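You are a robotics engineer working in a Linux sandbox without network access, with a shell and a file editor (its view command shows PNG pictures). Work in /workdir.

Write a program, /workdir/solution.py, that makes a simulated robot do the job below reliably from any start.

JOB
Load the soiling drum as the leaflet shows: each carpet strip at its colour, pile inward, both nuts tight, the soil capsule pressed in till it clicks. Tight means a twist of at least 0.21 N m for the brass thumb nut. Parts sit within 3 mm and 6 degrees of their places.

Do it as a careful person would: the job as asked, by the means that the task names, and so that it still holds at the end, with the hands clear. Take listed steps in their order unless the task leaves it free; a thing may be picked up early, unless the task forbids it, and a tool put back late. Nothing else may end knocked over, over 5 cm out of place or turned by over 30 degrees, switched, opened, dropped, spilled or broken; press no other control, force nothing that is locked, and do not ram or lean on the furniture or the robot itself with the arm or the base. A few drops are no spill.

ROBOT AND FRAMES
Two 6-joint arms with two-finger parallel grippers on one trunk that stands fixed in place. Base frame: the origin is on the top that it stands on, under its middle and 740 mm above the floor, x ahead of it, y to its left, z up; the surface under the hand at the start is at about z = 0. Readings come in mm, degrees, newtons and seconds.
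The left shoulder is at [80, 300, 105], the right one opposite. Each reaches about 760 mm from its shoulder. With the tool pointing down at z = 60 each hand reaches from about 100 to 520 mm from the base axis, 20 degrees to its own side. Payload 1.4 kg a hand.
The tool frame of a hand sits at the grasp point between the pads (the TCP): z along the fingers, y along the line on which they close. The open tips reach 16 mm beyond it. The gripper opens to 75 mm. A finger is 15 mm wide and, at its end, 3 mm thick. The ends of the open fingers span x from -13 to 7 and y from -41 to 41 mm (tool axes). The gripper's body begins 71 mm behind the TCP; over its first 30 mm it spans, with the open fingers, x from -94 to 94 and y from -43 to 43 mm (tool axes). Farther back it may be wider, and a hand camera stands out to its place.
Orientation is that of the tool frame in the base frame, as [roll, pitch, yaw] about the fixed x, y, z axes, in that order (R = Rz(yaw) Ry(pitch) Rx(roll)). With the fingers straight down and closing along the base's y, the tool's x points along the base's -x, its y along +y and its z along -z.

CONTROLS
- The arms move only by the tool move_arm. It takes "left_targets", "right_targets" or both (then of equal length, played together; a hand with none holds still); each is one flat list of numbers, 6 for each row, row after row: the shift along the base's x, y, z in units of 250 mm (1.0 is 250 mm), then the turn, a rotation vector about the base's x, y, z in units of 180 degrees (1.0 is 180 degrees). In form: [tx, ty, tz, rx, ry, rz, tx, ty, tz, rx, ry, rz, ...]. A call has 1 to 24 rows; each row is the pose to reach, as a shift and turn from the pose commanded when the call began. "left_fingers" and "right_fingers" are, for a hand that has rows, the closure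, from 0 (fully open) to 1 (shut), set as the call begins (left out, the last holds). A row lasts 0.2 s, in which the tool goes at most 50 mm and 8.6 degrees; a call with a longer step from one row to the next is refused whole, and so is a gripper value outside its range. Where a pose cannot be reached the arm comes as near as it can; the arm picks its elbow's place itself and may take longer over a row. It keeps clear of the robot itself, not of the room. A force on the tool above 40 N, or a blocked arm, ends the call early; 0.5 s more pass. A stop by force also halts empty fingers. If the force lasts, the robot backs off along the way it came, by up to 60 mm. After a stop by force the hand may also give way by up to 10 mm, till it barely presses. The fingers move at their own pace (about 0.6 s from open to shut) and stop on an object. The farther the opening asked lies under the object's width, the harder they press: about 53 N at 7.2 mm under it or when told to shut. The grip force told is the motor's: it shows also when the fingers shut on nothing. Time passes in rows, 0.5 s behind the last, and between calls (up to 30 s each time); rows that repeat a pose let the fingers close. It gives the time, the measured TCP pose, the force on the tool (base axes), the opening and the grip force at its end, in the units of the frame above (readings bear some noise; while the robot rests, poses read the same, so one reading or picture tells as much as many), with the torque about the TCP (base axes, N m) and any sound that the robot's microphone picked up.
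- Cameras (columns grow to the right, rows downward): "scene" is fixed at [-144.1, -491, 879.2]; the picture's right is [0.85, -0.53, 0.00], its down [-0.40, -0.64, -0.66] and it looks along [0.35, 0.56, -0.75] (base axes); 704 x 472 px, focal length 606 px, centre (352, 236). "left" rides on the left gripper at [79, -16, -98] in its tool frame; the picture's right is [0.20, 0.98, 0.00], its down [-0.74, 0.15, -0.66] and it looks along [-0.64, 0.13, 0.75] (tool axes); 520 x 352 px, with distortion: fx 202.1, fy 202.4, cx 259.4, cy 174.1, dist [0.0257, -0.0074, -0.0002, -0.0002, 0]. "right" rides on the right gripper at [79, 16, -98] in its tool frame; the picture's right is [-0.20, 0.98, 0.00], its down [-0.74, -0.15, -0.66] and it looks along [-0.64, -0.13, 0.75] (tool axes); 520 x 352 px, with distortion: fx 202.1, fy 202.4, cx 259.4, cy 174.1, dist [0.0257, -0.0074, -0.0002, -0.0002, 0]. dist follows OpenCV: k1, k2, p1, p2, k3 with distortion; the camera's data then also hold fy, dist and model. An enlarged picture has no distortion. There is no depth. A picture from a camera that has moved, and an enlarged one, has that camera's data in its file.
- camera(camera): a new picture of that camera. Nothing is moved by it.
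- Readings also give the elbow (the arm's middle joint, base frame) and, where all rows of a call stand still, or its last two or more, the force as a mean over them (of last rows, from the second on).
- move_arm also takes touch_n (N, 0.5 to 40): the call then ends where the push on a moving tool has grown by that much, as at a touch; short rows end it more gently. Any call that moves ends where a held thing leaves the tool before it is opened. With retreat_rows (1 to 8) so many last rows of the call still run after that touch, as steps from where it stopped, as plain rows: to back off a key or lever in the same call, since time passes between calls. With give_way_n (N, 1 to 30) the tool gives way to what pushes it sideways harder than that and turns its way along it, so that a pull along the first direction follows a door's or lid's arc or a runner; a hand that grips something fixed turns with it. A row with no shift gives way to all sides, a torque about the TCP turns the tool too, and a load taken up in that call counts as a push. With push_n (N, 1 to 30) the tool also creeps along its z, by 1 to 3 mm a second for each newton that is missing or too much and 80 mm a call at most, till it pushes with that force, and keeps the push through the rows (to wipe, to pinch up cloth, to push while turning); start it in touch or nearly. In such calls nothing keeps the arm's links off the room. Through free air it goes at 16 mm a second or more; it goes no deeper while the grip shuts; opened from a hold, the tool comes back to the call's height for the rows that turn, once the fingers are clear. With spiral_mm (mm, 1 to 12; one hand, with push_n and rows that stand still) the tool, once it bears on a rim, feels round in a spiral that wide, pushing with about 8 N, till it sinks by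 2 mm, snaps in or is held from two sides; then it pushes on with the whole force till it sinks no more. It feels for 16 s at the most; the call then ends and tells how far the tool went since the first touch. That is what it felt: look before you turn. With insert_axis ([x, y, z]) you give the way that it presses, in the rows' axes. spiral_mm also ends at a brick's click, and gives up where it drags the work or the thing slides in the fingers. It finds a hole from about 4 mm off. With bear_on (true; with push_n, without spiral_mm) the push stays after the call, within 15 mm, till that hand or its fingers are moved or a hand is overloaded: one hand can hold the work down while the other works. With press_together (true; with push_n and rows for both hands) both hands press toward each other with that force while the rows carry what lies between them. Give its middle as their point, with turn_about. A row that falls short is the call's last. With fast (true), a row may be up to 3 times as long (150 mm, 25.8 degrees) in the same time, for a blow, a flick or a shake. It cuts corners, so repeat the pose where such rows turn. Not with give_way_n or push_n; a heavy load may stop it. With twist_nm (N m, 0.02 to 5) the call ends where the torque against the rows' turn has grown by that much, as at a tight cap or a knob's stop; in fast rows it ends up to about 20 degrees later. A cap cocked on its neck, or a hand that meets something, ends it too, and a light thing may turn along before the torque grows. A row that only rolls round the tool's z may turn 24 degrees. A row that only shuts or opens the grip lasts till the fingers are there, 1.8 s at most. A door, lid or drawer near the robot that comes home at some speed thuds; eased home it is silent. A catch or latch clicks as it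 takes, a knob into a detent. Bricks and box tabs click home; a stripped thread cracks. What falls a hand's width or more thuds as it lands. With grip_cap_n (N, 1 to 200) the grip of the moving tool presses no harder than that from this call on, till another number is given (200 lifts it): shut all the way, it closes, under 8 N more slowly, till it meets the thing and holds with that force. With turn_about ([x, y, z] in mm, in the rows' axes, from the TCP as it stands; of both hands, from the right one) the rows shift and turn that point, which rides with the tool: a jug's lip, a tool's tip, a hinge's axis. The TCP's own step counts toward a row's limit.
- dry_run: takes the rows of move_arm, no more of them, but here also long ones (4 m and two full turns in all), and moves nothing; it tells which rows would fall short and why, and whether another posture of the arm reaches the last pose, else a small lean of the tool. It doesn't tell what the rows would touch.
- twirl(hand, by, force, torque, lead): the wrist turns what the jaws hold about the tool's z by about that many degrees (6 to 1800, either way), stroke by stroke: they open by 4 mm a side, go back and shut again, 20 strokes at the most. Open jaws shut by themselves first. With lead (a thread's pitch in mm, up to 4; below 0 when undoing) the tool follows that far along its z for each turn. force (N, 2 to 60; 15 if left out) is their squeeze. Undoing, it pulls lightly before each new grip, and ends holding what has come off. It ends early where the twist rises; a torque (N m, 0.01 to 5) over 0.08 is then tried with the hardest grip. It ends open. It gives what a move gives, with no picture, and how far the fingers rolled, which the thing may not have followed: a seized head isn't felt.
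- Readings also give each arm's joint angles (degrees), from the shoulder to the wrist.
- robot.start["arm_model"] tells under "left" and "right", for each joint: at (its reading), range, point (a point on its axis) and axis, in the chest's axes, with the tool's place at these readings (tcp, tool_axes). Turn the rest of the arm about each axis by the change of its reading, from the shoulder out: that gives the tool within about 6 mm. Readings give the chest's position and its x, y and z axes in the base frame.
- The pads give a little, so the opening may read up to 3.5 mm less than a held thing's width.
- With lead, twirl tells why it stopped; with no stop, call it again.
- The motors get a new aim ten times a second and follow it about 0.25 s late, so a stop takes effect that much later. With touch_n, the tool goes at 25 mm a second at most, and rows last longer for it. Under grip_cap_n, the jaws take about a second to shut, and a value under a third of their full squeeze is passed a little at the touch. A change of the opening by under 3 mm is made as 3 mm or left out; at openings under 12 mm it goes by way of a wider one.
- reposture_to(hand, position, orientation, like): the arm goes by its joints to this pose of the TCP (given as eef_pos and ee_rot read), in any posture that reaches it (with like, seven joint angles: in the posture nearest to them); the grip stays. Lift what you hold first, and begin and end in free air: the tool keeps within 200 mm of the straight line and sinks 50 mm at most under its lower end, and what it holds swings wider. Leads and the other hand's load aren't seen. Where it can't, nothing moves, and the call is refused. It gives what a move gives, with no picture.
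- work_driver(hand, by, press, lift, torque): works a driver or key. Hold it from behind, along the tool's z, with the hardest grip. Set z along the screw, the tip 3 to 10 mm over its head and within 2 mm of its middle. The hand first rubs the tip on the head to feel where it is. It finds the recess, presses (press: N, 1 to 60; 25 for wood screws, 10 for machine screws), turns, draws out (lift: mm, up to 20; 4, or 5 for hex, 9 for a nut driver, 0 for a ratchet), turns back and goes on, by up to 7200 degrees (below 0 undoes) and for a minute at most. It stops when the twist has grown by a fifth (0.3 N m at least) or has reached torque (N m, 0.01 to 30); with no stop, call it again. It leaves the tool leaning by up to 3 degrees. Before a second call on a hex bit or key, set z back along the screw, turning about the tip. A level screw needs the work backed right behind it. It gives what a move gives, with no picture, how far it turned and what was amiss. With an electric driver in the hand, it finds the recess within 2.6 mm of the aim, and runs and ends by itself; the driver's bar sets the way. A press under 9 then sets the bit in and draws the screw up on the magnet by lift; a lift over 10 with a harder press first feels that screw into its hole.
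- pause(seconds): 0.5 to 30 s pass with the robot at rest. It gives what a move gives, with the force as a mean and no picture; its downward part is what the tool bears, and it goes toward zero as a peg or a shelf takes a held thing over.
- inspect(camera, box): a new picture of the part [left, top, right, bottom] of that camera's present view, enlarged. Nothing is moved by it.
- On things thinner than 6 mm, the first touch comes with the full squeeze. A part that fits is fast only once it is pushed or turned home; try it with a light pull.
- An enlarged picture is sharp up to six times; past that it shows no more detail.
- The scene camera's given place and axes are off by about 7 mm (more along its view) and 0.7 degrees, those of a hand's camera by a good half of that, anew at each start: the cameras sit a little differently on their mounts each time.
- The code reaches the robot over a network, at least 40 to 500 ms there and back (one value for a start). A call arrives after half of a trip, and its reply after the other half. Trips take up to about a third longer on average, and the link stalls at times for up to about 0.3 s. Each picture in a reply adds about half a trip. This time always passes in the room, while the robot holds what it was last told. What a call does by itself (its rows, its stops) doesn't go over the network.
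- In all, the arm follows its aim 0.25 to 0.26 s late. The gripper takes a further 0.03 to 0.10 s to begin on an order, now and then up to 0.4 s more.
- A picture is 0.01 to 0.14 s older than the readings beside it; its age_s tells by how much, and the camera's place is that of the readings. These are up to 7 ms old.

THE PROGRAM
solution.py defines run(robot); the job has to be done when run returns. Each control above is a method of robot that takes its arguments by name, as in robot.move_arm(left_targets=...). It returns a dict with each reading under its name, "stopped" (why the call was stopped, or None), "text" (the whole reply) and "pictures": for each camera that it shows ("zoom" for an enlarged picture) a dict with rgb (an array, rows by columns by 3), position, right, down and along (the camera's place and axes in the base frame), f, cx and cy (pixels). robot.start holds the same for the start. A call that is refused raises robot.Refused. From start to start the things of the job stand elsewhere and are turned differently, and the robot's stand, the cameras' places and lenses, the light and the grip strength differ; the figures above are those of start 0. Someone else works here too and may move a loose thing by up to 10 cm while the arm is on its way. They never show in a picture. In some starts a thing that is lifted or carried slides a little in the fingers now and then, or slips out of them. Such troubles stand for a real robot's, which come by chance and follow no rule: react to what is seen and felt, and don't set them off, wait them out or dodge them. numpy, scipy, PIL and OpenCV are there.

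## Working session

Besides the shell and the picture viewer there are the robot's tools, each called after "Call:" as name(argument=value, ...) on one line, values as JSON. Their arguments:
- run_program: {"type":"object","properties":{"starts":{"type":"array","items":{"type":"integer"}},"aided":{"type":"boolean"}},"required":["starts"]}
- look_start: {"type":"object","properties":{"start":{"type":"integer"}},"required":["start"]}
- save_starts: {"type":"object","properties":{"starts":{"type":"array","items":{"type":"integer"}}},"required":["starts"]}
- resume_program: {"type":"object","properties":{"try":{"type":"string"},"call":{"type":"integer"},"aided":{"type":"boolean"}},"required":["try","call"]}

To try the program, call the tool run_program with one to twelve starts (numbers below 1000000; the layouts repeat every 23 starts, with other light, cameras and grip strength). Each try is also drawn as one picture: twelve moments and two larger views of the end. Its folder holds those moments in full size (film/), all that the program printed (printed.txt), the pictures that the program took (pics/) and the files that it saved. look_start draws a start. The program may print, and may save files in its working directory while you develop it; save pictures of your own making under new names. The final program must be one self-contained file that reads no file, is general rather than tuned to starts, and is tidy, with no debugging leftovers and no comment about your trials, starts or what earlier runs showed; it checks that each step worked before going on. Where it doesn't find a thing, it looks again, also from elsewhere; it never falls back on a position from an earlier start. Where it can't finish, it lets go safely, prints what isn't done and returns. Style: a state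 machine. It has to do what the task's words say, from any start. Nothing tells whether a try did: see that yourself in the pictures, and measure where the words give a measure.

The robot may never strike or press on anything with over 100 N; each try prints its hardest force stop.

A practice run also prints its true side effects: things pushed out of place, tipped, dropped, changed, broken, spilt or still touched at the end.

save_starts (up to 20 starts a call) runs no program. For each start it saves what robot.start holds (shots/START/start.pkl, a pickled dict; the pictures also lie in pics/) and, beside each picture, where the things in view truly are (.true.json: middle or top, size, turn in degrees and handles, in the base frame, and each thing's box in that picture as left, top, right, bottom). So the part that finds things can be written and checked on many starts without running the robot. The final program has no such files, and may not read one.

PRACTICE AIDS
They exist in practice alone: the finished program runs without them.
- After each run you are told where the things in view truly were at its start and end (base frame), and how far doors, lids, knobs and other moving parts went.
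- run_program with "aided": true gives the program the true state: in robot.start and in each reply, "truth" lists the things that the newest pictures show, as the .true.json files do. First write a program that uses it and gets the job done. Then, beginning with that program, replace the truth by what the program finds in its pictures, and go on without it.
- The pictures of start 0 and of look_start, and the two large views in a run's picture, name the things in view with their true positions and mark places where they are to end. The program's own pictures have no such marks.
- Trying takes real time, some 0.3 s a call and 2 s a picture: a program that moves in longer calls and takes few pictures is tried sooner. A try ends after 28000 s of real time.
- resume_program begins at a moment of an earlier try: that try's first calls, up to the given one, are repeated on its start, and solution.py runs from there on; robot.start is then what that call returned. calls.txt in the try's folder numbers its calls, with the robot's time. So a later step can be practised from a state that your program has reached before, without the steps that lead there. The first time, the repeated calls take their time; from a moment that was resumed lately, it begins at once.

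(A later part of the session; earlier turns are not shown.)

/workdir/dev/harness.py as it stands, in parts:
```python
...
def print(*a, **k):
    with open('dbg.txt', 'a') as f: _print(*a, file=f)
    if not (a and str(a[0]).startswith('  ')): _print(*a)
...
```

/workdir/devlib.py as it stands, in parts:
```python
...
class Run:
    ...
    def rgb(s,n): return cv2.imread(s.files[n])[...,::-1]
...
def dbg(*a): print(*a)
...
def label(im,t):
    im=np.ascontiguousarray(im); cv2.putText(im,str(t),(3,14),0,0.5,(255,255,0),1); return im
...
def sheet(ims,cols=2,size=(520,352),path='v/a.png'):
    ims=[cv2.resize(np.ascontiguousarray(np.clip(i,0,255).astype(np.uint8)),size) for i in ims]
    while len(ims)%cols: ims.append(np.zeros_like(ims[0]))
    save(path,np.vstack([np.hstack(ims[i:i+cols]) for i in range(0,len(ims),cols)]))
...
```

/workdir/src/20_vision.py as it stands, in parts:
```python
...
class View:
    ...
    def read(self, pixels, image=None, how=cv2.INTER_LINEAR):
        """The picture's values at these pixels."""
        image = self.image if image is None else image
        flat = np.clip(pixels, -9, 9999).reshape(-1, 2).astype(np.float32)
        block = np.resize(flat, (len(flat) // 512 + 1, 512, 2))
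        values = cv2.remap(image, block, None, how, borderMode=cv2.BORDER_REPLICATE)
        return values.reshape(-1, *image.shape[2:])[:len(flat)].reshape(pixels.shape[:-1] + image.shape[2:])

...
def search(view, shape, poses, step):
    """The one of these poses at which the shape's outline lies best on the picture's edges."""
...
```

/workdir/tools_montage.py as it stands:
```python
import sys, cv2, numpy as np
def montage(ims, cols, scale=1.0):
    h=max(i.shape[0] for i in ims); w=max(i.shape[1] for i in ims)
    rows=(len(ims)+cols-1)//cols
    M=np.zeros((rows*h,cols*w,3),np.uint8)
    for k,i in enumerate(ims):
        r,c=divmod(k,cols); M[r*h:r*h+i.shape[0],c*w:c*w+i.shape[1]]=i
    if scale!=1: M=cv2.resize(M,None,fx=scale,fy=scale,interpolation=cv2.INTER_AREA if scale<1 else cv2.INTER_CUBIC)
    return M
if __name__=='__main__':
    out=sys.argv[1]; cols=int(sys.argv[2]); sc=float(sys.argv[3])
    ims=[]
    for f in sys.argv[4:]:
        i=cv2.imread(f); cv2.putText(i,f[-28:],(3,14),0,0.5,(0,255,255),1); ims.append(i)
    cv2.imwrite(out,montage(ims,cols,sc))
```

Call:
run_program(starts=[420,421,422,423,424,425,426,427,428,429,430,431], aided=true)

```text
start 420: the program ran to its end; ended at 140 s after 82 calls; force stops 0; side effects: so strip2 is still touched; picture: runs/050_start420/film.png
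truly, at the start (base frame, mm): cream carpet strip middle [312.0, 285.0, 48.0], turned -90.0 degrees; red carpet strip middle [312.0, 375.0, 48.0], turned -90.0 degrees; cream carpet strip middle [358.0, 285.0, 48.0], turned -90.0 degrees; red carpet strip middle [358.0, 375.0, 48.0], turned -90.0 degrees; cream carpet strip middle [404.0, 285.0, 48.0], turned -90.0 degrees; red carpet strip middle [404.0, 375.0, 48.0], turned -90.0 degrees; studded tumbler middle [136.0, -100.0, 19.0], turned -82.0 degrees; orange seal ring middle [489.0, 519.0, 8.0], turned -70.0 degrees; clear drum lid middle [375.0, -132.0, 17.0], turned -88.0 degrees; brass thumb nut middle [104.0, 48.0, 10.0], turned -102.0 degrees; brass thumb nut middle [230.0, -39.0, 10.0], turned -104.0 degrees; soil capsule middle [240.0, 440.0, 34.0], turned -90.0 degrees; notebook middle [575.0, -370.0, 7.0], turned -86.0 degrees; soiling drum middle [295.0, 110.0, 61.0], turned -90.0 degrees; leaflet middle [588.0, 110.0, 133.0], turned -90.0 degrees
truly, at the end (base frame, mm): cream carpet strip middle [312.0, 285.0, 48.0], turned -90.0 degrees; red carpet strip middle [312.0, 375.0, 48.0], turned -90.0 degrees; cream carpet strip middle [366.0, 284.0, 180.0], turned -90.0 degrees; red carpet strip middle [358.0, 375.0, 48.0], turned -90.0 degrees; cream carpet strip middle [346.0, 110.0, 49.0], turned -90.0 degrees; red carpet strip middle [404.0, 375.0, 48.0], turned -90.0 degrees; studded tumbler middle [136.0, -100.0, 19.0], turned -82.0 degrees; orange seal ring middle [489.0, 519.0, 8.0], turned -70.0 degrees; clear drum lid middle [375.0, -132.0, 17.0], turned -88.0 degrees; brass thumb nut middle [104.0, 48.0, 10.0], turned -102.0 degrees; brass thumb nut middle [230.0, -39.0, 10.0],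 turned -104.0 degrees; soil capsule middle [240.0, 440.0, 34.0], turned -90.0 degrees; soiling drum middle [295.0, 110.0, 61.0], turned -90.0 degrees; leaflet middle [588.0, 110.0, 133.0], turned -90.0 degrees; notebook middle [575.0, -370.0, 7.0], turned -86.0 degrees
Traceback (most recent call last):
  File "solution.py", line 953, in ask
    return getattr(self.robot, name)(**arguments)
           ~~~~~~~~~~~~~~~~~~~~~~~~~^^^^^^^^^^^^^
  File "solution.py", line 2174, in g
    out = f(**kw)
Refused: row 1 steps farther than a row can; nothing moved

During handling of the above exception, another exception occurred:

Traceback (most recent call last):
  File "solution.py", line 2228, in run
    main(job)
    ~~~~^^^^^
  File "solution.py", line 2251, in main
    if k: arm.follow(path[:k])
          ~~~~~~~~~~^^^^^^^^^^
  File "solution.py", line 817, in follow
    if self.send([gap(origin, T) for T in [*part, part[-1]]], **options)["stopped"]:
       ~~~~~~~~~^^^^^^^^^^^^^^^^^^^^^^^^^^^^^^^^^^^^^^^^^^^^^^^^^^^^^^^^
  File "solution.py", line 800, in send
    reply = self.rig.call("move_arm", **self.targets(rows), **options)
  File "solution.py", line 958, in call
    self.reply = self.ask(name, **arguments)
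                 ~~~~~~~~^^^^^^^^^^^^^^^^^^^
  File "solution.py", line 955, in ask
    raise Trouble("%s was refused: %s" % (name, refusal))
<run_path>.Trouble: move_arm was refused: row 1 steps farther than a row can; nothing moved

real 177 s cpu 14 s calls 81 robot 140 s

start 421: the program ran to its end; ended at 246 s after 159 calls; force stops 0; side effects: none; picture: runs/050_start421/film.png
truly, at the start (base frame, mm): cream carpet strip middle [312.0, 285.0, 48.0], turned -90.0 degrees; red carpet strip middle [312.0, 375.0, 48.0], turned -90.0 degrees; cream carpet strip middle [358.0, 285.0, 48.0], turned -90.0 degrees; red carpet strip middle [358.0, 375.0, 48.0], turned -90.0 degrees; cream carpet strip middle [404.0, 285.0, 48.0], turned -90.0 degrees; red carpet strip middle [404.0, 375.0, 48.0], turned -90.0 degrees; studded tumbler middle [208.0, -232.0, 19.0], turned -100.0 degrees; orange seal ring middle [371.0, 531.0, 8.0], turned -96.0 degrees; clear drum lid middle [366.0, -153.0, 17.0], turned -89.0 degrees; brass thumb nut middle [156.0, -22.0, 10.0], turned -83.0 degrees; brass thumb nut middle [114.0, -83.0, 10.0], turned -89.0 degrees; soil capsule middle [240.0, 440.0, 34.0], turned -90.0 degrees; leaflet middle [554.0, 201.0, 133.0], turned -83.0 degrees; notebook middle [575.0, -370.0, 7.0], turned -86.0 degrees; soiling drum middle [295.0, 110.0, 61.0], turned -90.0 degrees
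truly, at the end (base frame, mm): cream carpet strip middle [241.0, 337.0, 5.0], turned -121.0 degrees; red carpet strip middle [312.0, 375.0, 48.0], turned -90.0 degrees; cream carpet strip middle [235.0, 316.0, 16.0], turned -110.0 degrees; red carpet strip middle [358.0, 375.0, 48.0], turned -90.0 degrees; cream carpet strip middle [346.0, 110.0, 49.0], turned -90.0 degrees; red carpet strip middle [404.0, 375.0, 48.0], turned -90.0 degrees; orange seal ring middle [371.0, 531.0, 8.0], turned -96.0 degrees; clear drum lid middle [366.0, -153.0, 17.0], turned -89.0 degrees; brass thumb nut middle [156.0, -22.0, 10.0], turned -83.0 degrees; brass thumb nut middle [114.0, -83.0, 10.0], turned -89.0 degrees; soil capsule middle [240.0, 440.0, 34.0], turned -90.0 degrees; soiling drum middle [295.0, 110.0, 61.0], turned -90.0 degrees; leaflet middle [554.0, 201.0, 133.0], turned -83.0 degrees; notebook middle [575.0, -370.0, 7.0], turned -86.0 degrees
DROP cream strip 2 -44.47
cream strip 3, pick: the grip missed
cream strip 3, find: it is not in the rack
cream strip 3, find: it is not in the rack
cream strip 3, find: it is not in the rack
cream strip 3, find: it is not in the rack
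cream strip 3, find: it is not in the rack
cream strip 3, find: it is not in the rack
Not done: cream strip 3, red strip 1, red strip 2, red strip 3, tumbler, seal ring, lid, thumb nut 1, thumb nut 2, soil capsule
real 300 s cpu 18 s calls 159 robot 246 s

start 422: the program ran to its end; ended at 148 s after 80 calls; force stops 0; side effects: so strip2 is still touched; picture: runs/050_start422/film.png
truly, at the start (base frame, mm): cream carpet strip middle [312.0, 285.0, 48.0], turned -90.0 degrees; red carpet strip middle [312.0, 375.0, 48.0], turned -90.0 degrees; cream carpet strip middle [358.0, 285.0, 48.0], turned -90.0 degrees; red carpet strip middle [358.0, 375.0, 48.0], turned -90.0 degrees; cream carpet strip middle [404.0, 285.0, 48.0], turned -90.0 degrees; red carpet strip middle [404.0, 375.0, 48.0], turned -90.0 degrees; studded tumbler middle [129.0, -173.0, 19.0], turned -121.0 degrees; orange seal ring middle [281.0, 562.0, 8.0], turned -90.0 degrees; clear drum lid middle [371.0, -161.0, 17.0], turned -93.0 degrees; brass thumb nut middle [203.0, -82.0, 10.0], turned -66.0 degrees; brass thumb nut middle [114.0, -51.0, 10.0], turned -65.0 degrees; soil capsule middle [240.0, 440.0, 34.0], turned -90.0 degrees; notebook middle [575.0, -370.0, 7.0], turned -86.0 degrees; soiling drum middle [295.0, 110.0, 61.0], turned -90.0 degrees; leaflet middle [588.0, 110.0, 133.0], turned -90.0 degrees
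truly, at the end (base frame, mm): cream carpet strip middle [312.0, 285.0, 48.0], turned -90.0 degrees; red carpet strip middle [312.0, 375.0, 48.0], turned -90.0 degrees; cream carpet strip middle [367.0, 286.0, 182.0], turned -90.0 degrees; red carpet strip middle [358.0, 375.0, 48.0], turned -90.0 degrees; cream carpet strip middle [346.0, 110.0, 49.0], turned -90.0 degrees; red carpet strip middle [404.0, 375.0, 48.0], turned -90.0 degrees; studded tumbler middle [129.0, -173.0, 19.0], turned -121.0 degrees; orange seal ring middle [281.0, 562.0, 8.0], turned -90.0 degrees; clear drum lid middle [371.0, -161.0, 17.0], turned -93.0 degrees; brass thumb nut middle [203.0, -82.0, 10.0], turned -66.0 degrees; brass thumb nut middle [114.0, -51.0, 10.0], turned -65.0 degrees; soil capsule middle [240.0, 440.0, 34.0], turned -90.0 degrees; soiling drum middle [295.0, 110.0, 61.0], turned -90.0 degrees; leaflet middle [588.0, 110.0, 133.0], turned -90.0 degrees; notebook middle [575.0, -370.0, 7.0], turned -86.0 degrees
Traceback (most recent call last):
  File "solution.py", line 953, in ask
    return getattr(self.robot, name)(**arguments)
           ~~~~~~~~~~~~~~~~~~~~~~~~~^^^^^^^^^^^^^
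  File "solution.py", line 2174, in g
    out = f(**kw)
Refused: row 1 steps farther than a row can; nothing moved

During handling of the above exception, another exception occurred:

Traceback (most recent call last):
  File "solution.py", line 2228, in run
    main(job)
    ~~~~^^^^^
  File "solution.py", line 2251, in main
    if k: arm.follow(path[:k])
          ~~~~~~~~~~^^^^^^^^^^
  File "solution.py", line 817, in follow
    if self.send([gap(origin, T) for T in [*part, part[-1]]], **options)["stopped"]:
       ~~~~~~~~~^^^^^^^^^^^^^^^^^^^^^^^^^^^^^^^^^^^^^^^^^^^^^^^^^^^^^^^^
  File "solution.py", line 800, in send
    reply = self.rig.call("move_arm", **self.targets(rows), **options)
  File "solution.py", line 958, in call
    self.reply = self.ask(name, **arguments)
                 ~~~~~~~~^^^^^^^^^^^^^^^^^^^
  File "solution.py", line 955, in ask
    raise Trouble("%s was refused: %s" % (name, refusal))
<run_path>.Trouble: move_arm was refused: row 1 steps farther than a row can; nothing moved

real 184 s cpu 16 s calls 79 robot 147 s

start 423: the program ran to its end; ended at 270 s after 167 calls; force stops 0; side effects: none; picture: runs/050_start423/film.png
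truly, at the start (base frame, mm): cream carpet strip middle [312.0, 285.0, 48.0], turned -90.0 degrees; red carpet strip middle [312.0, 375.0, 48.0], turned -90.0 degrees; cream carpet strip middle [358.0, 285.0, 48.0], turned -90.0 degrees; red carpet strip middle [358.0, 375.0, 48.0], turned -90.0 degrees; cream carpet strip middle [404.0, 285.0, 48.0], turned -90.0 degrees; red carpet strip middle [404.0, 375.0, 48.0], turned -90.0 degrees; studded tumbler middle [84.0, -112.0, 19.0], turned -71.0 degrees; orange seal ring middle [386.0, 530.0, 8.0], turned -91.0 degrees; clear drum lid middle [369.0, -138.0, 17.0], turned -93.0 degrees; brass thumb nut middle [140.0, 25.0, 10.0], turned -106.0 degrees; brass thumb nut middle [121.0, -41.0, 10.0], turned -110.0 degrees; soil capsule middle [240.0, 440.0, 34.0], turned -90.0 degrees; notebook middle [575.0, -370.0, 7.0], turned -86.0 degrees; soiling drum middle [295.0, 110.0, 61.0], turned -90.0 degrees; leaflet middle [588.0, 110.0, 133.0], turned -90.0 degrees
truly, at the end (base frame, mm): cream carpet strip middle [269.0, 66.0, 49.0], turned 150.0 degrees; red carpet strip middle [312.0, 375.0, 48.0], turned -90.0 degrees; cream carpet strip middle [331.0, 308.0, 33.0], turned -154.0 degrees; red carpet strip middle [400.0, 375.0, 33.0], turned -90.0 degrees; cream carpet strip middle [346.0, 110.0, 49.0], turned -90.0 degrees; red carpet strip middle [321.0, 154.0, 49.0], turned -30.0 degrees; orange seal ring middle [386.0, 530.0, 8.0], turned -91.0 degrees; clear drum lid middle [369.0, -138.0, 17.0], turned -93.0 degrees; brass thumb nut middle [140.0, 25.0, 10.0], turned -106.0 degrees; soil capsule middle [240.0, 440.0, 34.0], turned -90.0 degrees; soiling drum middle [295.0, 110.0, 61.0], turned -90.0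 degrees; notebook middle [575.0, -370.0, 7.0], turned -86.0 degrees; leaflet middle [588.0, 110.0, 133.0], turned -90.0 degrees
DROP cream strip 2 -49.41
DROP red strip 2 -48.44
real 333 s cpu 16 s calls 167 robot 270 s

start 424: the program ran to its end; ended at 252 s after 141 calls; force stops 0; side effects: none; picture: runs/050_start424/film.png
truly, at the start (base frame, mm): cream carpet strip middle [312.0, 285.0, 48.0], turned -90.0 degrees; red carpet strip middle [312.0, 375.0, 48.0], turned -90.0 degrees; cream carpet strip middle [358.0, 285.0, 48.0], turned -90.0 degrees; red carpet strip middle [358.0, 375.0, 48.0], turned -90.0 degrees; cream carpet strip middle [404.0, 285.0, 48.0], turned -90.0 degrees; red carpet strip middle [404.0, 375.0, 48.0], turned -90.0 degrees; studded tumbler middle [115.0, -108.0, 19.0], turned -79.0 degrees; orange seal ring middle [376.0, 513.0, 8.0], turned -94.0 degrees; clear drum lid middle [365.0, -140.0, 17.0], turned -90.0 degrees; brass thumb nut middle [192.0, -60.0, 10.0], turned -55.0 degrees; brass thumb nut middle [206.0, -115.0, 10.0], turned -90.0 degrees; soil capsule middle [240.0, 440.0, 34.0], turned -90.0 degrees; notebook middle [575.0, -370.0, 7.0], turned -86.0 degrees; soiling drum middle [295.0, 110.0, 61.0], turned -90.0 degrees; leaflet middle [585.0, 107.0, 133.0], turned -89.0 degrees
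truly, at the end (base frame, mm): cream carpet strip middle [353.0, 286.0, 33.0], turned -90.0 degrees; red carpet strip middle [312.0, 375.0, 48.0], turned -90.0 degrees; cream carpet strip middle [269.0, 154.0, 49.0], turned 30.0 degrees; red carpet strip middle [358.0, 375.0, 48.0], turned -90.0 degrees; cream carpet strip middle [346.0, 111.0, 49.0], turned -90.0 degrees; red carpet strip middle [381.0, 313.0, 42.0], turned -42.0 degrees; orange seal ring middle [376.0, 513.0, 8.0], turned -94.0 degrees; clear drum lid middle [365.0, -140.0, 17.0], turned -90.0 degrees; brass thumb nut middle [192.0, -60.0, 10.0], turned -55.0 degrees; brass thumb nut middle [206.0, -115.0, 10.0], turned -90.0 degrees; soil capsule middle [240.0, 440.0, 34.0], turned -90.0 degrees; soiling drum middle [295.0, 110.0, 61.0], turned -90.0 degrees; notebook middle [575.0, -370.0, 7.0], turned -86.0 degrees; leaflet middle [585.0, 107.0, 133.0], turned -89.0 degrees
DROP cream strip 3 -47.77
DROP red strip 1 0.29
real 299 s cpu 16 s calls 141 robot 252 s

start 425: the program ran to its end; ended at 147 s after 81 calls; force stops 0; side effects: so strip2 is still touched; picture: runs/050_start425/film.png
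truly, at the start (base frame, mm): cream carpet strip middle [312.0, 285.0, 48.0], turned -90.0 degrees; red carpet strip middle [312.0, 375.0, 48.0], turned -90.0 degrees; cream carpet strip middle [358.0, 285.0, 48.0], turned -90.0 degrees; red carpet strip middle [358.0, 375.0, 48.0], turned -90.0 degrees; cream carpet strip middle [404.0, 285.0, 48.0], turned -90.0 degrees; red carpet strip middle [404.0, 375.0, 48.0], turned -90.0 degrees; studded tumbler middle [213.0, -250.0, 19.0], turned -82.0 degrees; orange seal ring middle [301.0, 572.0, 8.0], turned -69.0 degrees; clear drum lid middle [365.0, -140.0, 17.0], turned -90.0 degrees; brass thumb nut middle [168.0, -65.0, 10.0], turned -77.0 degrees; brass thumb nut middle [109.0, -127.0, 10.0], turned -85.0 degrees; soil capsule middle [240.0, 440.0, 34.0], turned -90.0 degrees; leaflet middle [566.0, 196.0, 133.0], turned -89.0 degrees; notebook middle [575.0, -370.0, 7.0], turned -86.0 degrees; soiling drum middle [295.0, 110.0, 61.0], turned -90.0 degrees
truly, at the end (base frame, mm): cream carpet strip middle [312.0, 285.0, 48.0], turned -90.0 degrees; red carpet strip middle [312.0, 375.0, 48.0], turned -90.0 degrees; cream carpet strip middle [368.0, 284.0, 181.0], turned -90.0 degrees; red carpet strip middle [358.0, 375.0, 48.0], turned -90.0 degrees; cream carpet strip middle [346.0, 110.0, 49.0], turned -90.0 degrees; red carpet strip middle [404.0, 375.0, 48.0], turned -90.0 degrees; studded tumbler middle [213.0, -250.0, 19.0], turned -82.0 degrees; orange seal ring middle [301.0, 572.0, 8.0], turned -69.0 degrees; clear drum lid middle [365.0, -140.0, 17.0], turned -90.0 degrees; brass thumb nut middle [168.0, -65.0, 10.0], turned -77.0 degrees; brass thumb nut middle [109.0, -127.0, 10.0],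 turned -85.0 degrees; soil capsule middle [240.0, 440.0, 34.0], turned -90.0 degrees; leaflet middle [566.0, 196.0, 133.0], turned -89.0 degrees; soiling drum middle [295.0, 110.0, 61.0], turned -90.0 degrees; notebook middle [575.0, -370.0, 7.0], turned -86.0 degrees
Traceback (most recent call last):
  File "solution.py", line 953, in ask
    return getattr(self.robot, name)(**arguments)
           ~~~~~~~~~~~~~~~~~~~~~~~~~^^^^^^^^^^^^^
  File "solution.py", line 2174, in g
    out = f(**kw)
Refused: row 1 steps farther than a row can; nothing moved

During handling of the above exception, another exception occurred:

Traceback (most recent call last):
  File "solution.py", line 2228, in run
    main(job)
    ~~~~^^^^^
  File "solution.py", line 2251, in main
    if k: arm.follow(path[:k])
          ~~~~~~~~~~^^^^^^^^^^
  File "solution.py", line 817, in follow
    if self.send([gap(origin, T) for T in [*part, part[-1]]], **options)["stopped"]:
       ~~~~~~~~~^^^^^^^^^^^^^^^^^^^^^^^^^^^^^^^^^^^^^^^^^^^^^^^^^^^^^^^^
  File "solution.py", line 800, in send
    reply = self.rig.call("move_arm", **self.targets(rows), **options)
  File "solution.py", line 958, in call
    self.reply = self.ask(name, **arguments)
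                 ~~~~~~~~^^^^^^^^^^^^^^^^^^^
  File "solution.py", line 955, in ask
    raise Trouble("%s was refused: %s" % (name, refusal))
<run_path>.Trouble: move_arm was refused: row 1 steps farther than a row can; nothing moved

real 189 s cpu 15 s calls 80 robot 147 s

start 426: the program ran to its end; ended at 176 s after 111 calls; force stops 0; side effects: so strip0 is still touched; picture: runs/050_start426/film.png
truly, at the start (base frame, mm): cream carpet strip middle [312.0, 285.0, 48.0], turned -90.0 degrees; red carpet strip middle [312.0, 375.0, 48.0], turned -90.0 degrees; cream carpet strip middle [358.0, 285.0, 48.0], turned -90.0 degrees; red carpet strip middle [358.0, 375.0, 48.0], turned -90.0 degrees; cream carpet strip middle [404.0, 285.0, 48.0], turned -90.0 degrees; red carpet strip middle [404.0, 375.0, 48.0], turned -90.0 degrees; orange seal ring middle [420.0, 546.0, 8.0], turned -67.0 degrees; clear drum lid middle [371.0, -156.0, 17.0], turned -89.0 degrees; brass thumb nut middle [179.0, -65.0, 10.0], turned -74.0 degrees; brass thumb nut middle [87.0, -115.0, 10.0], turned -57.0 degrees; soil capsule middle [240.0, 440.0, 34.0], turned -90.0 degrees; notebook middle [575.0, -370.0, 7.0], turned -86.0 degrees; soiling drum middle [295.0, 110.0, 61.0], turned -90.0 degrees; leaflet middle [588.0, 110.0, 133.0], turned -90.0 degrees
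truly, at the end (base frame, mm): cream carpet strip middle [322.0, 286.0, 184.0], turned -90.0 degrees; red carpet strip middle [312.0, 375.0, 48.0], turned -90.0 degrees; cream carpet strip middle [270.0, 154.0, 49.0], turned 30.0 degrees; red carpet strip middle [358.0, 375.0, 48.0], turned -90.0 degrees; cream carpet strip middle [346.0, 111.0, 49.0], turned -90.0 degrees; red carpet strip middle [404.0, 375.0, 48.0], turned -90.0 degrees; studded tumbler middle [185.0, -249.0, 19.0], turned -61.0 degrees; orange seal ring middle [420.0, 546.0, 8.0], turned -67.0 degrees; clear drum lid middle [371.0, -156.0, 17.0], turned -89.0 degrees; brass thumb nut middle [179.0, -65.0, 10.0], turned -74.0 degrees; brass thumb nut middle [87.0, -115.0, 10.0], turned -57.0 degrees; soil capsule middle [240.0, 440.0, 34.0], turned -90.0 degrees; soiling drum middle [295.0, 110.0, 61.0], turned -90.0 degrees; leaflet middle [588.0, 110.0, 133.0], turned -90.0 degrees; notebook middle [575.0, -370.0, 7.0], turned -86.0 degrees
Traceback (most recent call last):
  File "solution.py", line 953, in ask
    return getattr(self.robot, name)(**arguments)
           ~~~~~~~~~~~~~~~~~~~~~~~~~^^^^^^^^^^^^^
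  File "solution.py", line 2174, in g
    out = f(**kw)
Refused: row 1 steps farther than a row can; nothing moved

During handling of the above exception, another exception occurred:

Traceback (most recent call last):
  File "solution.py", line 2228, in run
    main(job)
    ~~~~^^^^^
  File "solution.py", line 2251, in main
    if k: arm.follow(path[:k])
          ~~~~~~~~~~^^^^^^^^^^
  File "solution.py", line 817, in follow
    if self.send([gap(origin, T) for T in [*part, part[-1]]], **options)["stopped"]:
       ~~~~~~~~~^^^^^^^^^^^^^^^^^^^^^^^^^^^^^^^^^^^^^^^^^^^^^^^^^^^^^^^^
  File "solution.py", line 800, in send
    reply = self.rig.call("move_arm", **self.targets(rows), **options)
  File "solution.py", line 958, in call
    self.reply = self.ask(name, **arguments)
                 ~~~~~~~~^^^^^^^^^^^^^^^^^^^
  File "solution.py", line 955, in ask
    raise Trouble("%s was refused: %s" % (name, refusal))
<run_path>.Trouble: move_arm was refused: row 1 steps farther than a row can; nothing moved

real 228 s cpu 17 s calls 110 robot 176 s

start 427: the program ran to its end; ended at 142 s after 82 calls; force stops 0; side effects: so strip2 is still touched; picture: runs/050_start427/film.png
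truly, at the start (base frame, mm): cream carpet strip middle [312.0, 285.0, 48.0], turned -90.0 degrees; red carpet strip middle [312.0, 375.0, 48.0], turned -90.0 degrees; cream carpet strip middle [358.0, 285.0, 48.0], turned -90.0 degrees; red carpet strip middle [358.0, 375.0, 48.0], turned -90.0 degrees; cream carpet strip middle [404.0, 285.0, 48.0], turned -90.0 degrees; red carpet strip middle [404.0, 375.0, 48.0], turned -90.0 degrees; studded tumbler middle [128.0, -149.0, 19.0], turned -94.0 degrees; orange seal ring middle [293.0, 562.0, 8.0], turned -88.0 degrees; clear drum lid middle [365.0, -140.0, 17.0], turned -90.0 degrees; brass thumb nut middle [146.0, 29.0, 10.0], turned -86.0 degrees; brass thumb nut middle [208.0, -58.0, 10.0], turned -92.0 degrees; soil capsule middle [240.0, 440.0, 34.0], turned -90.0 degrees; leaflet middle [552.0, 200.0, 133.0], turned -83.0 degrees; notebook middle [575.0, -370.0, 7.0], turned -86.0 degrees; soiling drum middle [295.0, 110.0, 61.0], turned -90.0 degrees
truly, at the end (base frame, mm): cream carpet strip middle [312.0, 285.0, 48.0], turned -90.0 degrees; red carpet strip middle [312.0, 375.0, 48.0], turned -90.0 degrees; cream carpet strip middle [368.0, 284.0, 181.0], turned -90.0 degrees; red carpet strip middle [358.0, 375.0, 48.0], turned -90.0 degrees; cream carpet strip middle [346.0, 110.0, 49.0], turned -90.0 degrees; red carpet strip middle [404.0, 375.0, 48.0], turned -90.0 degrees; studded tumbler middle [128.0, -149.0, 19.0], turned -94.0 degrees; orange seal ring middle [293.0, 562.0, 8.0], turned -88.0 degrees; clear drum lid middle [365.0, -140.0, 17.0], turned -90.0 degrees; brass thumb nut middle [146.0, 29.0, 10.0], turned -86.0 degrees; brass thumb nut middle [208.0, -58.0, 10.0], turned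 -92.0 degrees; soil capsule middle [240.0, 440.0, 34.0], turned -90.0 degrees; leaflet middle [552.0, 200.0, 133.0], turned -83.0 degrees; soiling drum middle [295.0, 110.0, 61.0], turned -90.0 degrees; notebook middle [575.0, -370.0, 7.0], turned -86.0 degrees
Traceback (most recent call last):
  File "solution.py", line 953, in ask
    return getattr(self.robot, name)(**arguments)
           ~~~~~~~~~~~~~~~~~~~~~~~~~^^^^^^^^^^^^^
  File "solution.py", line 2174, in g
    out = f(**kw)
Refused: row 1 steps farther than a row can; nothing moved

During handling of the above exception, another exception occurred:

Traceback (most recent call last):
  File "solution.py", line 2228, in run
    main(job)
    ~~~~^^^^^
  File "solution.py", line 2253, in main
    arm.follow(path[k:k+3],left_fingers=0.7)
    ~~~~~~~~~~^^^^^^^^^^^^^^^^^^^^^^^^^^^^^^
  File "solution.py", line 817, in follow
    if self.send([gap(origin, T) for T in [*part, part[-1]]], **options)["stopped"]:
       ~~~~~~~~~^^^^^^^^^^^^^^^^^^^^^^^^^^^^^^^^^^^^^^^^^^^^^^^^^^^^^^^^
  File "solution.py", line 800, in send
    reply = self.rig.call("move_arm", **self.targets(rows), **options)
  File "solution.py", line 958, in call
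    self.reply = self.ask(name, **arguments)
                 ~~~~~~~~^^^^^^^^^^^^^^^^^^^
  File "solution.py", line 955, in ask
    raise Trouble("%s was refused: %s" % (name, refusal))
<run_path>.Trouble: move_arm was refused: row 1 steps farther than a row can; nothing moved

real 183 s cpu 17 s calls 81 robot 141 s

start 428: the program ran to its end; ended at 302 s after 171 calls; force stops 0; side effects: none; picture: runs/050_start428/film.png
truly, at the start (base frame, mm): cream carpet strip middle [312.0, 285.0, 48.0], turned -90.0 degrees; red carpet strip middle [312.0, 375.0, 48.0], turned -90.0 degrees; cream carpet strip middle [358.0, 285.0, 48.0], turned -90.0 degrees; red carpet strip middle [358.0, 375.0, 48.0], turned -90.0 degrees; cream carpet strip middle [404.0, 285.0, 48.0], turned -90.0 degrees; red carpet strip middle [404.0, 375.0, 48.0], turned -90.0 degrees; studded tumbler middle [163.0, -220.0, 19.0], turned -116.0 degrees; orange seal ring middle [362.0, 510.0, 8.0], turned -94.0 degrees; clear drum lid middle [376.0, -156.0, 17.0], turned -90.0 degrees; brass thumb nut middle [89.0, 2.0, 10.0], turned -67.0 degrees; brass thumb nut middle [228.0, -72.0, 10.0], turned -125.0 degrees; soil capsule middle [240.0, 440.0, 34.0], turned -90.0 degrees; leaflet middle [592.0, 180.0, 133.0], turned -90.0 degrees; notebook middle [575.0, -370.0, 7.0], turned -86.0 degrees; soiling drum middle [295.0, 110.0, 61.0], turned -90.0 degrees
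truly, at the end (base frame, mm): cream carpet strip middle [269.0, 66.0, 49.0], turned 150.0 degrees; red carpet strip middle [312.0, 375.0, 48.0], turned -90.0 degrees; cream carpet strip middle [398.0, 285.0, 33.0], turned -90.0 degrees; red carpet strip middle [399.0, 375.0, 33.0], turned -90.0 degrees; cream carpet strip middle [346.0, 110.0, 49.0], turned -91.0 degrees; red carpet strip middle [321.0, 155.0, 49.0], turned -30.0 degrees; studded tumbler middle [163.0, -220.0, 19.0], turned -116.0 degrees; orange seal ring middle [362.0, 510.0, 8.0], turned -94.0 degrees; clear drum lid middle [376.0, -156.0, 17.0], turned -90.0 degrees; brass thumb nut middle [89.0, 2.0, 10.0], turned -67.0 degrees; brass thumb nut middle [228.0, -72.0, 10.0], turned -125.0 degrees; soil capsule middle [240.0, 440.0, 34.0], turned -90.0 degrees; soiling drum middle [295.0, 110.0, 61.0], turned -90.0 degrees; notebook middle [575.0, -370.0, 7.0], turned -86.0 degrees; leaflet middle [592.0, 180.0, 133.0], turned -90.0 degrees
DROP cream strip 2 -3.88
DROP red strip 2 -35.25
real 382 s cpu 20 s calls 171 robot 302 s

start 429: the program ran to its end; ended at 254 s after 171 calls; force stops 0; side effects: none; picture: runs/050_start429/film.png
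truly, at the start (base frame, mm): cream carpet strip middle [312.0, 285.0, 48.0], turned -90.0 degrees; red carpet strip middle [312.0, 375.0, 48.0], turned -90.0 degrees; cream carpet strip middle [358.0, 285.0, 48.0], turned -90.0 degrees; red carpet strip middle [358.0, 375.0, 48.0], turned -90.0 degrees; cream carpet strip middle [404.0, 285.0, 48.0], turned -90.0 degrees; red carpet strip middle [404.0, 375.0, 48.0], turned -90.0 degrees; studded tumbler middle [138.0, -210.0, 19.0], turned -88.0 degrees; orange seal ring middle [393.0, 552.0, 8.0], turned -96.0 degrees; clear drum lid middle [375.0, -149.0, 17.0], turned -92.0 degrees; brass thumb nut middle [129.0, -18.0, 10.0], turned -54.0 degrees; brass thumb nut middle [232.0, -174.0, 10.0], turned -112.0 degrees; soil capsule middle [240.0, 440.0, 34.0], turned -90.0 degrees; notebook middle [575.0, -370.0, 7.0], turned -86.0 degrees; soiling drum middle [295.0, 110.0, 61.0], turned -90.0 degrees; leaflet middle [591.0, 135.0, 133.0], turned -90.0 degrees
truly, at the end (base frame, mm): cream carpet strip middle [269.0, 66.0, 49.0], turned 150.0 degrees; red carpet strip middle [312.0, 375.0, 48.0], turned -90.0 degrees; cream carpet strip middle [269.0, 154.0, 49.0], turned 30.0 degrees; red carpet strip middle [400.0, 374.0, 33.0], turned -92.0 degrees; cream carpet strip middle [433.0, 281.0, 24.0], turned -90.0 degrees; red carpet strip middle [320.0, 154.0, 49.0], turned -30.0 degrees; orange seal ring middle [393.0, 552.0, 8.0], turned -96.0 degrees; clear drum lid middle [375.0, -149.0, 17.0], turned -92.0 degrees; brass thumb nut middle [129.0, -18.0, 10.0], turned -54.0 degrees; brass thumb nut middle [232.0, -174.0, 10.0], turned -112.0 degrees; soil capsule middle [240.0, 440.0, 34.0], turned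 -90.0 degrees; soiling drum middle [295.0, 110.0, 61.0], turned -90.0 degrees; notebook middle [575.0, -370.0, 7.0], turned -86.0 degrees; leaflet middle [591.0, 135.0, 133.0], turned -90.0 degrees
DROP cream strip 1 0.02
DROP red strip 2 -8.5
real 327 s cpu 16 s calls 171 robot 254 s

start 430: the program ran to its end; ended at 274 s after 172 calls; force stops 0; side effects: none; picture: runs/050_start430/film.png
truly, at the start (base frame, mm): cream carpet strip middle [312.0, 285.0, 48.0], turned -90.0 degrees; red carpet strip middle [312.0, 375.0, 48.0], turned -90.0 degrees; cream carpet strip middle [358.0, 285.0, 48.0], turned -90.0 degrees; red carpet strip middle [358.0, 375.0, 48.0], turned -90.0 degrees; cream carpet strip middle [404.0, 285.0, 48.0], turned -90.0 degrees; red carpet strip middle [404.0, 375.0, 48.0], turned -90.0 degrees; studded tumbler middle [126.0, -91.0, 19.0], turned -128.0 degrees; orange seal ring middle [484.0, 533.0, 8.0], turned -109.0 degrees; clear drum lid middle [371.0, -138.0, 17.0], turned -88.0 degrees; brass thumb nut middle [213.0, -24.0, 10.0], turned -116.0 degrees; brass thumb nut middle [224.0, -130.0, 10.0], turned -95.0 degrees; soil capsule middle [240.0, 440.0, 34.0], turned -90.0 degrees; notebook middle [575.0, -370.0, 7.0], turned -86.0 degrees; soiling drum middle [295.0, 110.0, 61.0], turned -90.0 degrees; leaflet middle [588.0, 117.0, 133.0], turned -89.0 degrees
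truly, at the end (base frame, mm): cream carpet strip middle [269.0, 66.0, 49.0], turned 150.0 degrees; red carpet strip middle [312.0, 375.0, 48.0], turned -90.0 degrees; cream carpet strip middle [270.0, 154.0, 49.0], turned 30.0 degrees; red carpet strip middle [343.0, 230.0, 8.0], turned -90.0 degrees; cream carpet strip middle [449.0, 285.0, 20.0], turned -90.0 degrees; red carpet strip middle [320.0, 154.0, 49.0], turned -30.0 degrees; studded tumbler middle [126.0, -91.0, 19.0], turned -128.0 degrees; orange seal ring middle [484.0, 533.0, 8.0], turned -109.0 degrees; clear drum lid middle [371.0, -138.0, 17.0], turned -88.0 degrees; brass thumb nut middle [213.0, -24.0, 10.0], turned -116.0 degrees; brass thumb nut middle [224.0, -130.0, 10.0], turned -95.0 degrees; soil capsule middle [240.0, 440.0, 34.0], turned -90.0 degrees; soiling drum middle [295.0, 110.0, 61.0], turned -90.0 degrees; notebook middle [575.0, -370.0, 7.0], turned -86.0 degrees; leaflet middle [588.0, 117.0, 133.0], turned -89.0 degrees
DROP cream strip 1 -35.27
DROP red strip 2 0.43
real 351 s cpu 17 s calls 172 robot 274 s

start 431: the program ran to its end; ended at 284 s after 166 calls; force stops 0; side effects: none; picture: runs/050_start431/film.png
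truly, at the start (base frame, mm): cream carpet strip middle [312.0, 285.0, 48.0], turned -90.0 degrees; red carpet strip middle [312.0, 375.0, 48.0], turned -90.0 degrees; cream carpet strip middle [358.0, 285.0, 48.0], turned -90.0 degrees; red carpet strip middle [358.0, 375.0, 48.0], turned -90.0 degrees; cream carpet strip middle [404.0, 285.0, 48.0], turned -90.0 degrees; red carpet strip middle [404.0, 375.0, 48.0], turned -90.0 degrees; studded tumbler middle [186.0, -214.0, 19.0], turned -90.0 degrees; orange seal ring middle [473.0, 529.0, 8.0], turned -73.0 degrees; clear drum lid middle [365.0, -140.0, 17.0], turned -90.0 degrees; brass thumb nut middle [185.0, -68.0, 10.0], turned -109.0 degrees; brass thumb nut middle [87.0, -45.0, 10.0], turned -72.0 degrees; notebook middle [575.0, -370.0, 7.0], turned -86.0 degrees; soiling drum middle [295.0, 110.0, 61.0], turned -90.0 degrees; leaflet middle [582.0, 146.0, 133.0], turned -90.0 degrees
truly, at the end (base frame, mm): cream carpet strip middle [269.0, 66.0, 49.0], turned 150.0 degrees; red carpet strip middle [312.0, 375.0, 48.0], turned -90.0 degrees; cream carpet strip middle [269.0, 154.0, 49.0], turned 30.0 degrees; red carpet strip middle [361.0, 339.0, 33.0], turned -118.0 degrees; cream carpet strip middle [424.0, 231.0, 8.0], turned -52.0 degrees; red carpet strip middle [321.0, 154.0, 49.0], turned -31.0 degrees; studded tumbler middle [186.0, -214.0, 19.0], turned -90.0 degrees; orange seal ring middle [473.0, 529.0, 8.0], turned -73.0 degrees; clear drum lid middle [365.0, -140.0, 17.0], turned -90.0 degrees; brass thumb nut middle [87.0, -45.0, 10.0], turned -72.0 degrees; soil capsule middle [240.0, 440.0, 34.0], turned -90.0 degrees; soiling drum middle [295.0, 110.0, 61.0], turned -90.0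 degrees; notebook middle [575.0, -370.0, 7.0], turned -86.0 degrees; leaflet middle [582.0, 146.0, 133.0], turned -90.0 degrees
DROP cream strip 1 0.14
DROP red strip 2 0.08
real 370 s cpu 18 s calls 166 robot 284 s
```

```bash
cd /workdir && cat > v/dropped.py <<'E'
from devlib import *
import re
ims=[]
for s in (421,423,424,428,429,430,431):
    r=Run('050_start%d'%s)
    L=[l for l in open(r.dir+'/dbg.txt') if 'VIEW' in l]
    for i in range(0,len(L),4):
        print(s,[l.strip()[:150] for l in L[i+1:i+2]])
        n=int(re.search(r'\[(\d+)',L[i+1])[1]); ims.append(label(r.rgb(n).copy(),'%d %d'%(s,n)))
sheet(ims[1:13],3)
E
rm -f v/a.png; python3 -c "exec(open('v/dropped.py').read())"; sed -n 120,280p src/30_things.py
```

```text
421 ["[90 153s] VIEW [('cream', [339.0, 286.0, 61.0], -90, 33)]"]
423 ["[88 150s] VIEW [('cream', [335.0, 320.0, 58.0], -134, 55)]"]
423 ["[162 263s] VIEW [('cream', [331.0, 308.0, 33.0], -154, 90), ('red c', [400.0, 375.0, 33.0], -90, 90)]"]
424 ["[114 208s] VIEW [('cream', [353.0, 286.0, 33.0], -90, 90)]"]
424 ["[136 244s] VIEW [('cream', [353.0, 286.0, 33.0], -90, 90), ('red c', [381.0, 313.0, 42.0], -42, 81)]"]
428 ["[91 168s] VIEW [('cream', [398.0, 285.0, 33.0], -90, 90)]"]
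428 ["[166 294s] VIEW [('cream', [398.0, 285.0, 33.0], -90, 90), ('red c', [399.0, 375.0, 33.0], -90, 90)]"]
429 ["[63 104s] VIEW [('cream', [433.0, 281.0, 24.0], -90, 62)]"]
429 ["[166 249s] VIEW [('red c', [400.0, 374.0, 33.0], -92, 90), ('cream', [433.0, 281.0, 24.0], -90, 62)]"]
430 ["[63 111s] VIEW [('cream', [449.0, 285.0, 20.0], -90, 112)]"]
430 ["[167 268s] VIEW [('red c', [343.0, 230.0, 8.0], -90, 90), ('cream', [449.0, 285.0, 20.0], -90, 112)]"]
431 ["[62 118s] VIEW [('cream', [424.0, 231.0, 8.0], -52, 90)]"]
431 ["[161 277s] VIEW [('red c', [361.0, 339.0, 33.0], -118, 90), ('cream', [424.0, 231.0, 8.0], -52, 90)]"]
    for colour, places in RACK.items():
        for T in places:
            edges = [line((-1.5, -22, 0), (-1.5, 22, 0), -UP, ANY, 6)]
            for way in (-1, 1):
                edges.append(line((0, 25 * way, -3), (0, 25 * way, -36), (0, -way, 0), TAN, 4))
                if colour == "red":
                    edges.append(line((5, 20 * way, -5), (5, 20 * way, -30), (0, -way, 0), RED, 2))
            parts.append(placed(T, np.vstack(edges)))
    return np.vstack(parts)


RACK_OUTLINE = rack_outline()


def rack_shape(eye):
    return RACK_OUTLINE


def tumbler_shape(eye):
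    """The tumbler's balls. It stands on three; its x axis points at one of the upper ones."""
    parts = []
    for middle in BALLS:
        rim = ball(eye, middle, BALL_R, YELLOW, 20)
        rays = unit(rim[:, :3] - eye)
        for other, radius in [(UP * TUMBLER_Z, CORE_R)] + [(b, BALL_R - 0.1) for b in BALLS]:
            covered = norm(np.cross(rays, other - eye), axis=1) < radius
            if radius == CORE_R:
                covered &= norm(rim[:, :3] - eye, axis=1) > norm(other - eye) - 14
            rim, rays = rim[~covered], rays[~covered]
        parts.append(rim)
    return np.vstack(parts)


def ring_rim_shape(eye):
    return cylinder(eye, RING_OUTER, 0.3, RING_HEIGHT - 1, RED, 60)


def ring_shape(eye):
    return np.vstack([ring_rim_shape(eye), cylinder(eye, RING_INNER, 0.3, RING_HEIGHT - 1, RED, 60, hollow=True)])


def knob_shape(eye):
    return cylinder(eye, KNOB_R, LID_TOP, KNOB_TOP, DARK, 36, sides=6)


HOLE_OUTLINE = np.vstack([circle(6.2, LID_TOP, ANY, 20), circle(3.9, LID_TOP, ANY, 12)])


def holes_shape(eye):
    """The rims of the lid's holes, which lie on its y axis."""
    return np.vstack([placed(at(0, y), HOLE_OUTLINE) for y in (-STUD_R, STUD_R)])


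def near_hole_shape(eye):
    return placed(at(0, np.copysign(STUD_R, eye[1])), HOLE_OUTLINE)


def lid_body_shape(eye):
    return np.vstack([knob_shape(eye), circle(LID_R, 1.3, ANY, 60), circle(LID_R, LID_TOP, ANY, 60)])


def lid_shape(eye):
    return np.vstack([lid_body_shape(eye), holes_shape(eye)])


def nut_shape(eye):
    knurl = cylinder(eye, NUT_R, KNURL_Z, NUT_HEIGHT - 0.2, YELLOW, 60)
    return np.vstack([knurl, circle(3.3, NUT_HEIGHT - 0.9, ANY, 16), circle(4.2, NUT_HEIGHT, ANY, 16)])


def head_shape(eye):
    """The capsule's green head. The origin is the middle of its top."""
    return cylinder(eye, HEAD_R, 1.4 - HEAD_HEIGHT, -0.8, GREEN, 48, sides=3)


def capsule_shape(eye):
    shank = cylinder(eye, SHANK_R, 1.5 - CAPSULE_LENGTH, -HEAD_HEIGHT, ANY, 24, sides=10)
    return np.vstack([head_shape(eye), shank[shank[:, 2] < -32]])


# ---------------------------------------------------------------- finding things by colour

HUES = {"red": (-22, 11), "orange": (8, 29), "yellow": (29, 68), "green": (85, 170)}


def colour_mask(view, name, saturation=0.42, value=45):
    hsv = cv2.cvtColor(cv2.GaussianBlur(view.image, (0, 0), 0.8), cv2.COLOR_RGB2HSV)
    low, high = HUES[name]
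    return ((hsv[..., 0] - low) % 360 < high - low) & (hsv[..., 1] > saturation) & (hsv[..., 2] > value)


def dark_mask(view):
    grey = cv2.GaussianBlur(view.image, (0, 0), 0.8).max(-1)
    return grey < 0.55 * np.median(grey[:len(grey) // 2])


def merged(mask, pixels):
    return cv2.morphologyEx(mask.astype(np.uint8), cv2.MORPH_CLOSE, np.ones((pixels, pixels), np.uint8))


def blobs(view, mask, z, least, most):
    """The mask's patches as points at the height z, those with a face between least and most mm2."""
    count, labels, stats, middles = cv2.connectedComponentsWithStats(mask.astype(np.uint8))
    found = []
    for i in range(1, count):
        middle = view.on_level(middles[i], z)[0]
        face = stats[i, cv2.CC_STAT_AREA] / view.scale(middle) ** 2
        if least < face < most and stats[i, cv2.CC_STAT_AREA] > 8 and on_bench(middle):
            found.append(view.on_level(np.argwhere(labels == i)[:, ::-1], z))
    return found


def is_bare(view, point, radius):
    """Whether the view shows nothing but the plain top round this point."""
    pixels = view.project(point + np.vstack([spokes(36) * r for r in np.arange(2, radius, 4)]))
    detail = cv2.GaussianBlur(view.image, (0, 0), 1.5) - cv2.GaussianBlur(view.image, (0, 0), 5)
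    return view.inside(pixels).all() and np.abs(view.read(pixels, detail)).max() < 9


def on_bench(point):
    """Whether a point lies in the part of the top that the arms can work on."""
    return -40 < point[0] < 600 and min(norm(point[:2] - (60, 300)), norm(point[:2] - (60, -300))) < 600


def find_drum(view):
    """Each red patch may be a mark; the drum is where rim and marks then fit."""
    fits = []
    for patch in blobs(view, colour_mask(view, "red"), FLANGE_Z, 90, 600):
        middle = patch.mean(0)
        across = bearing(np.linalg.eigh(np.cov(patch[:, :2].T))[1][:, 0])
        for yaw in (across, across + 180):
            poses = [pose(view.eye + (middle - view.eye) * (1 + further)) @ rz(yaw + turn)
                     @ pose(turn=(roll, pitch, 0)) @ at(MARK_R, 0, -FLANGE_Z)
                     for further, turn, roll, pitch in grid(span(0.18, 0.03), span(12, 3), span(3, 3), span(6, 3))]
            start = search(view, drum_shape, poses, 4.0)
            fits.append(Fit([(view, drum_shape)], start, (20, 20, 20, 3, 3, 5), (6, 4, 3, 1.5, 1)))
    fits = [fit for fit in fits if fit.share > 0.5 and fit.hits > 100 and tilt_of(fit.T) < 10]
    return max(fits, key=lambda fit: fit.hits).T if fits else None


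def find_rack(view):
    """The largest red patch is the row of red strips."""
    patches = blobs(view, colour_mask(view, "red", value=25), RACK_Z - 20, 700, 9000)
    if not patches:
        return None
    middle = max(patches, key=len).mean(0)
    coarse = search(view, rack_shape, around(at(*middle[:2]), 5, 55, 55, 0, span(178, 5)), 5)
    fine = search(view, rack_shape, around(coarse, 2, 10, 6, 8, span(4, 2)), 2)
    fit = Fit([(view, rack_shape)], fine, (10, 10, 5, 1, 1, 3), (4, 3, 2))
    dbg('rack', P6(coarse), P6(fit.T), fit.hits, fit.share)
    return fit.T if fit.share > 0.55 and fit.hits > 50 else None
```

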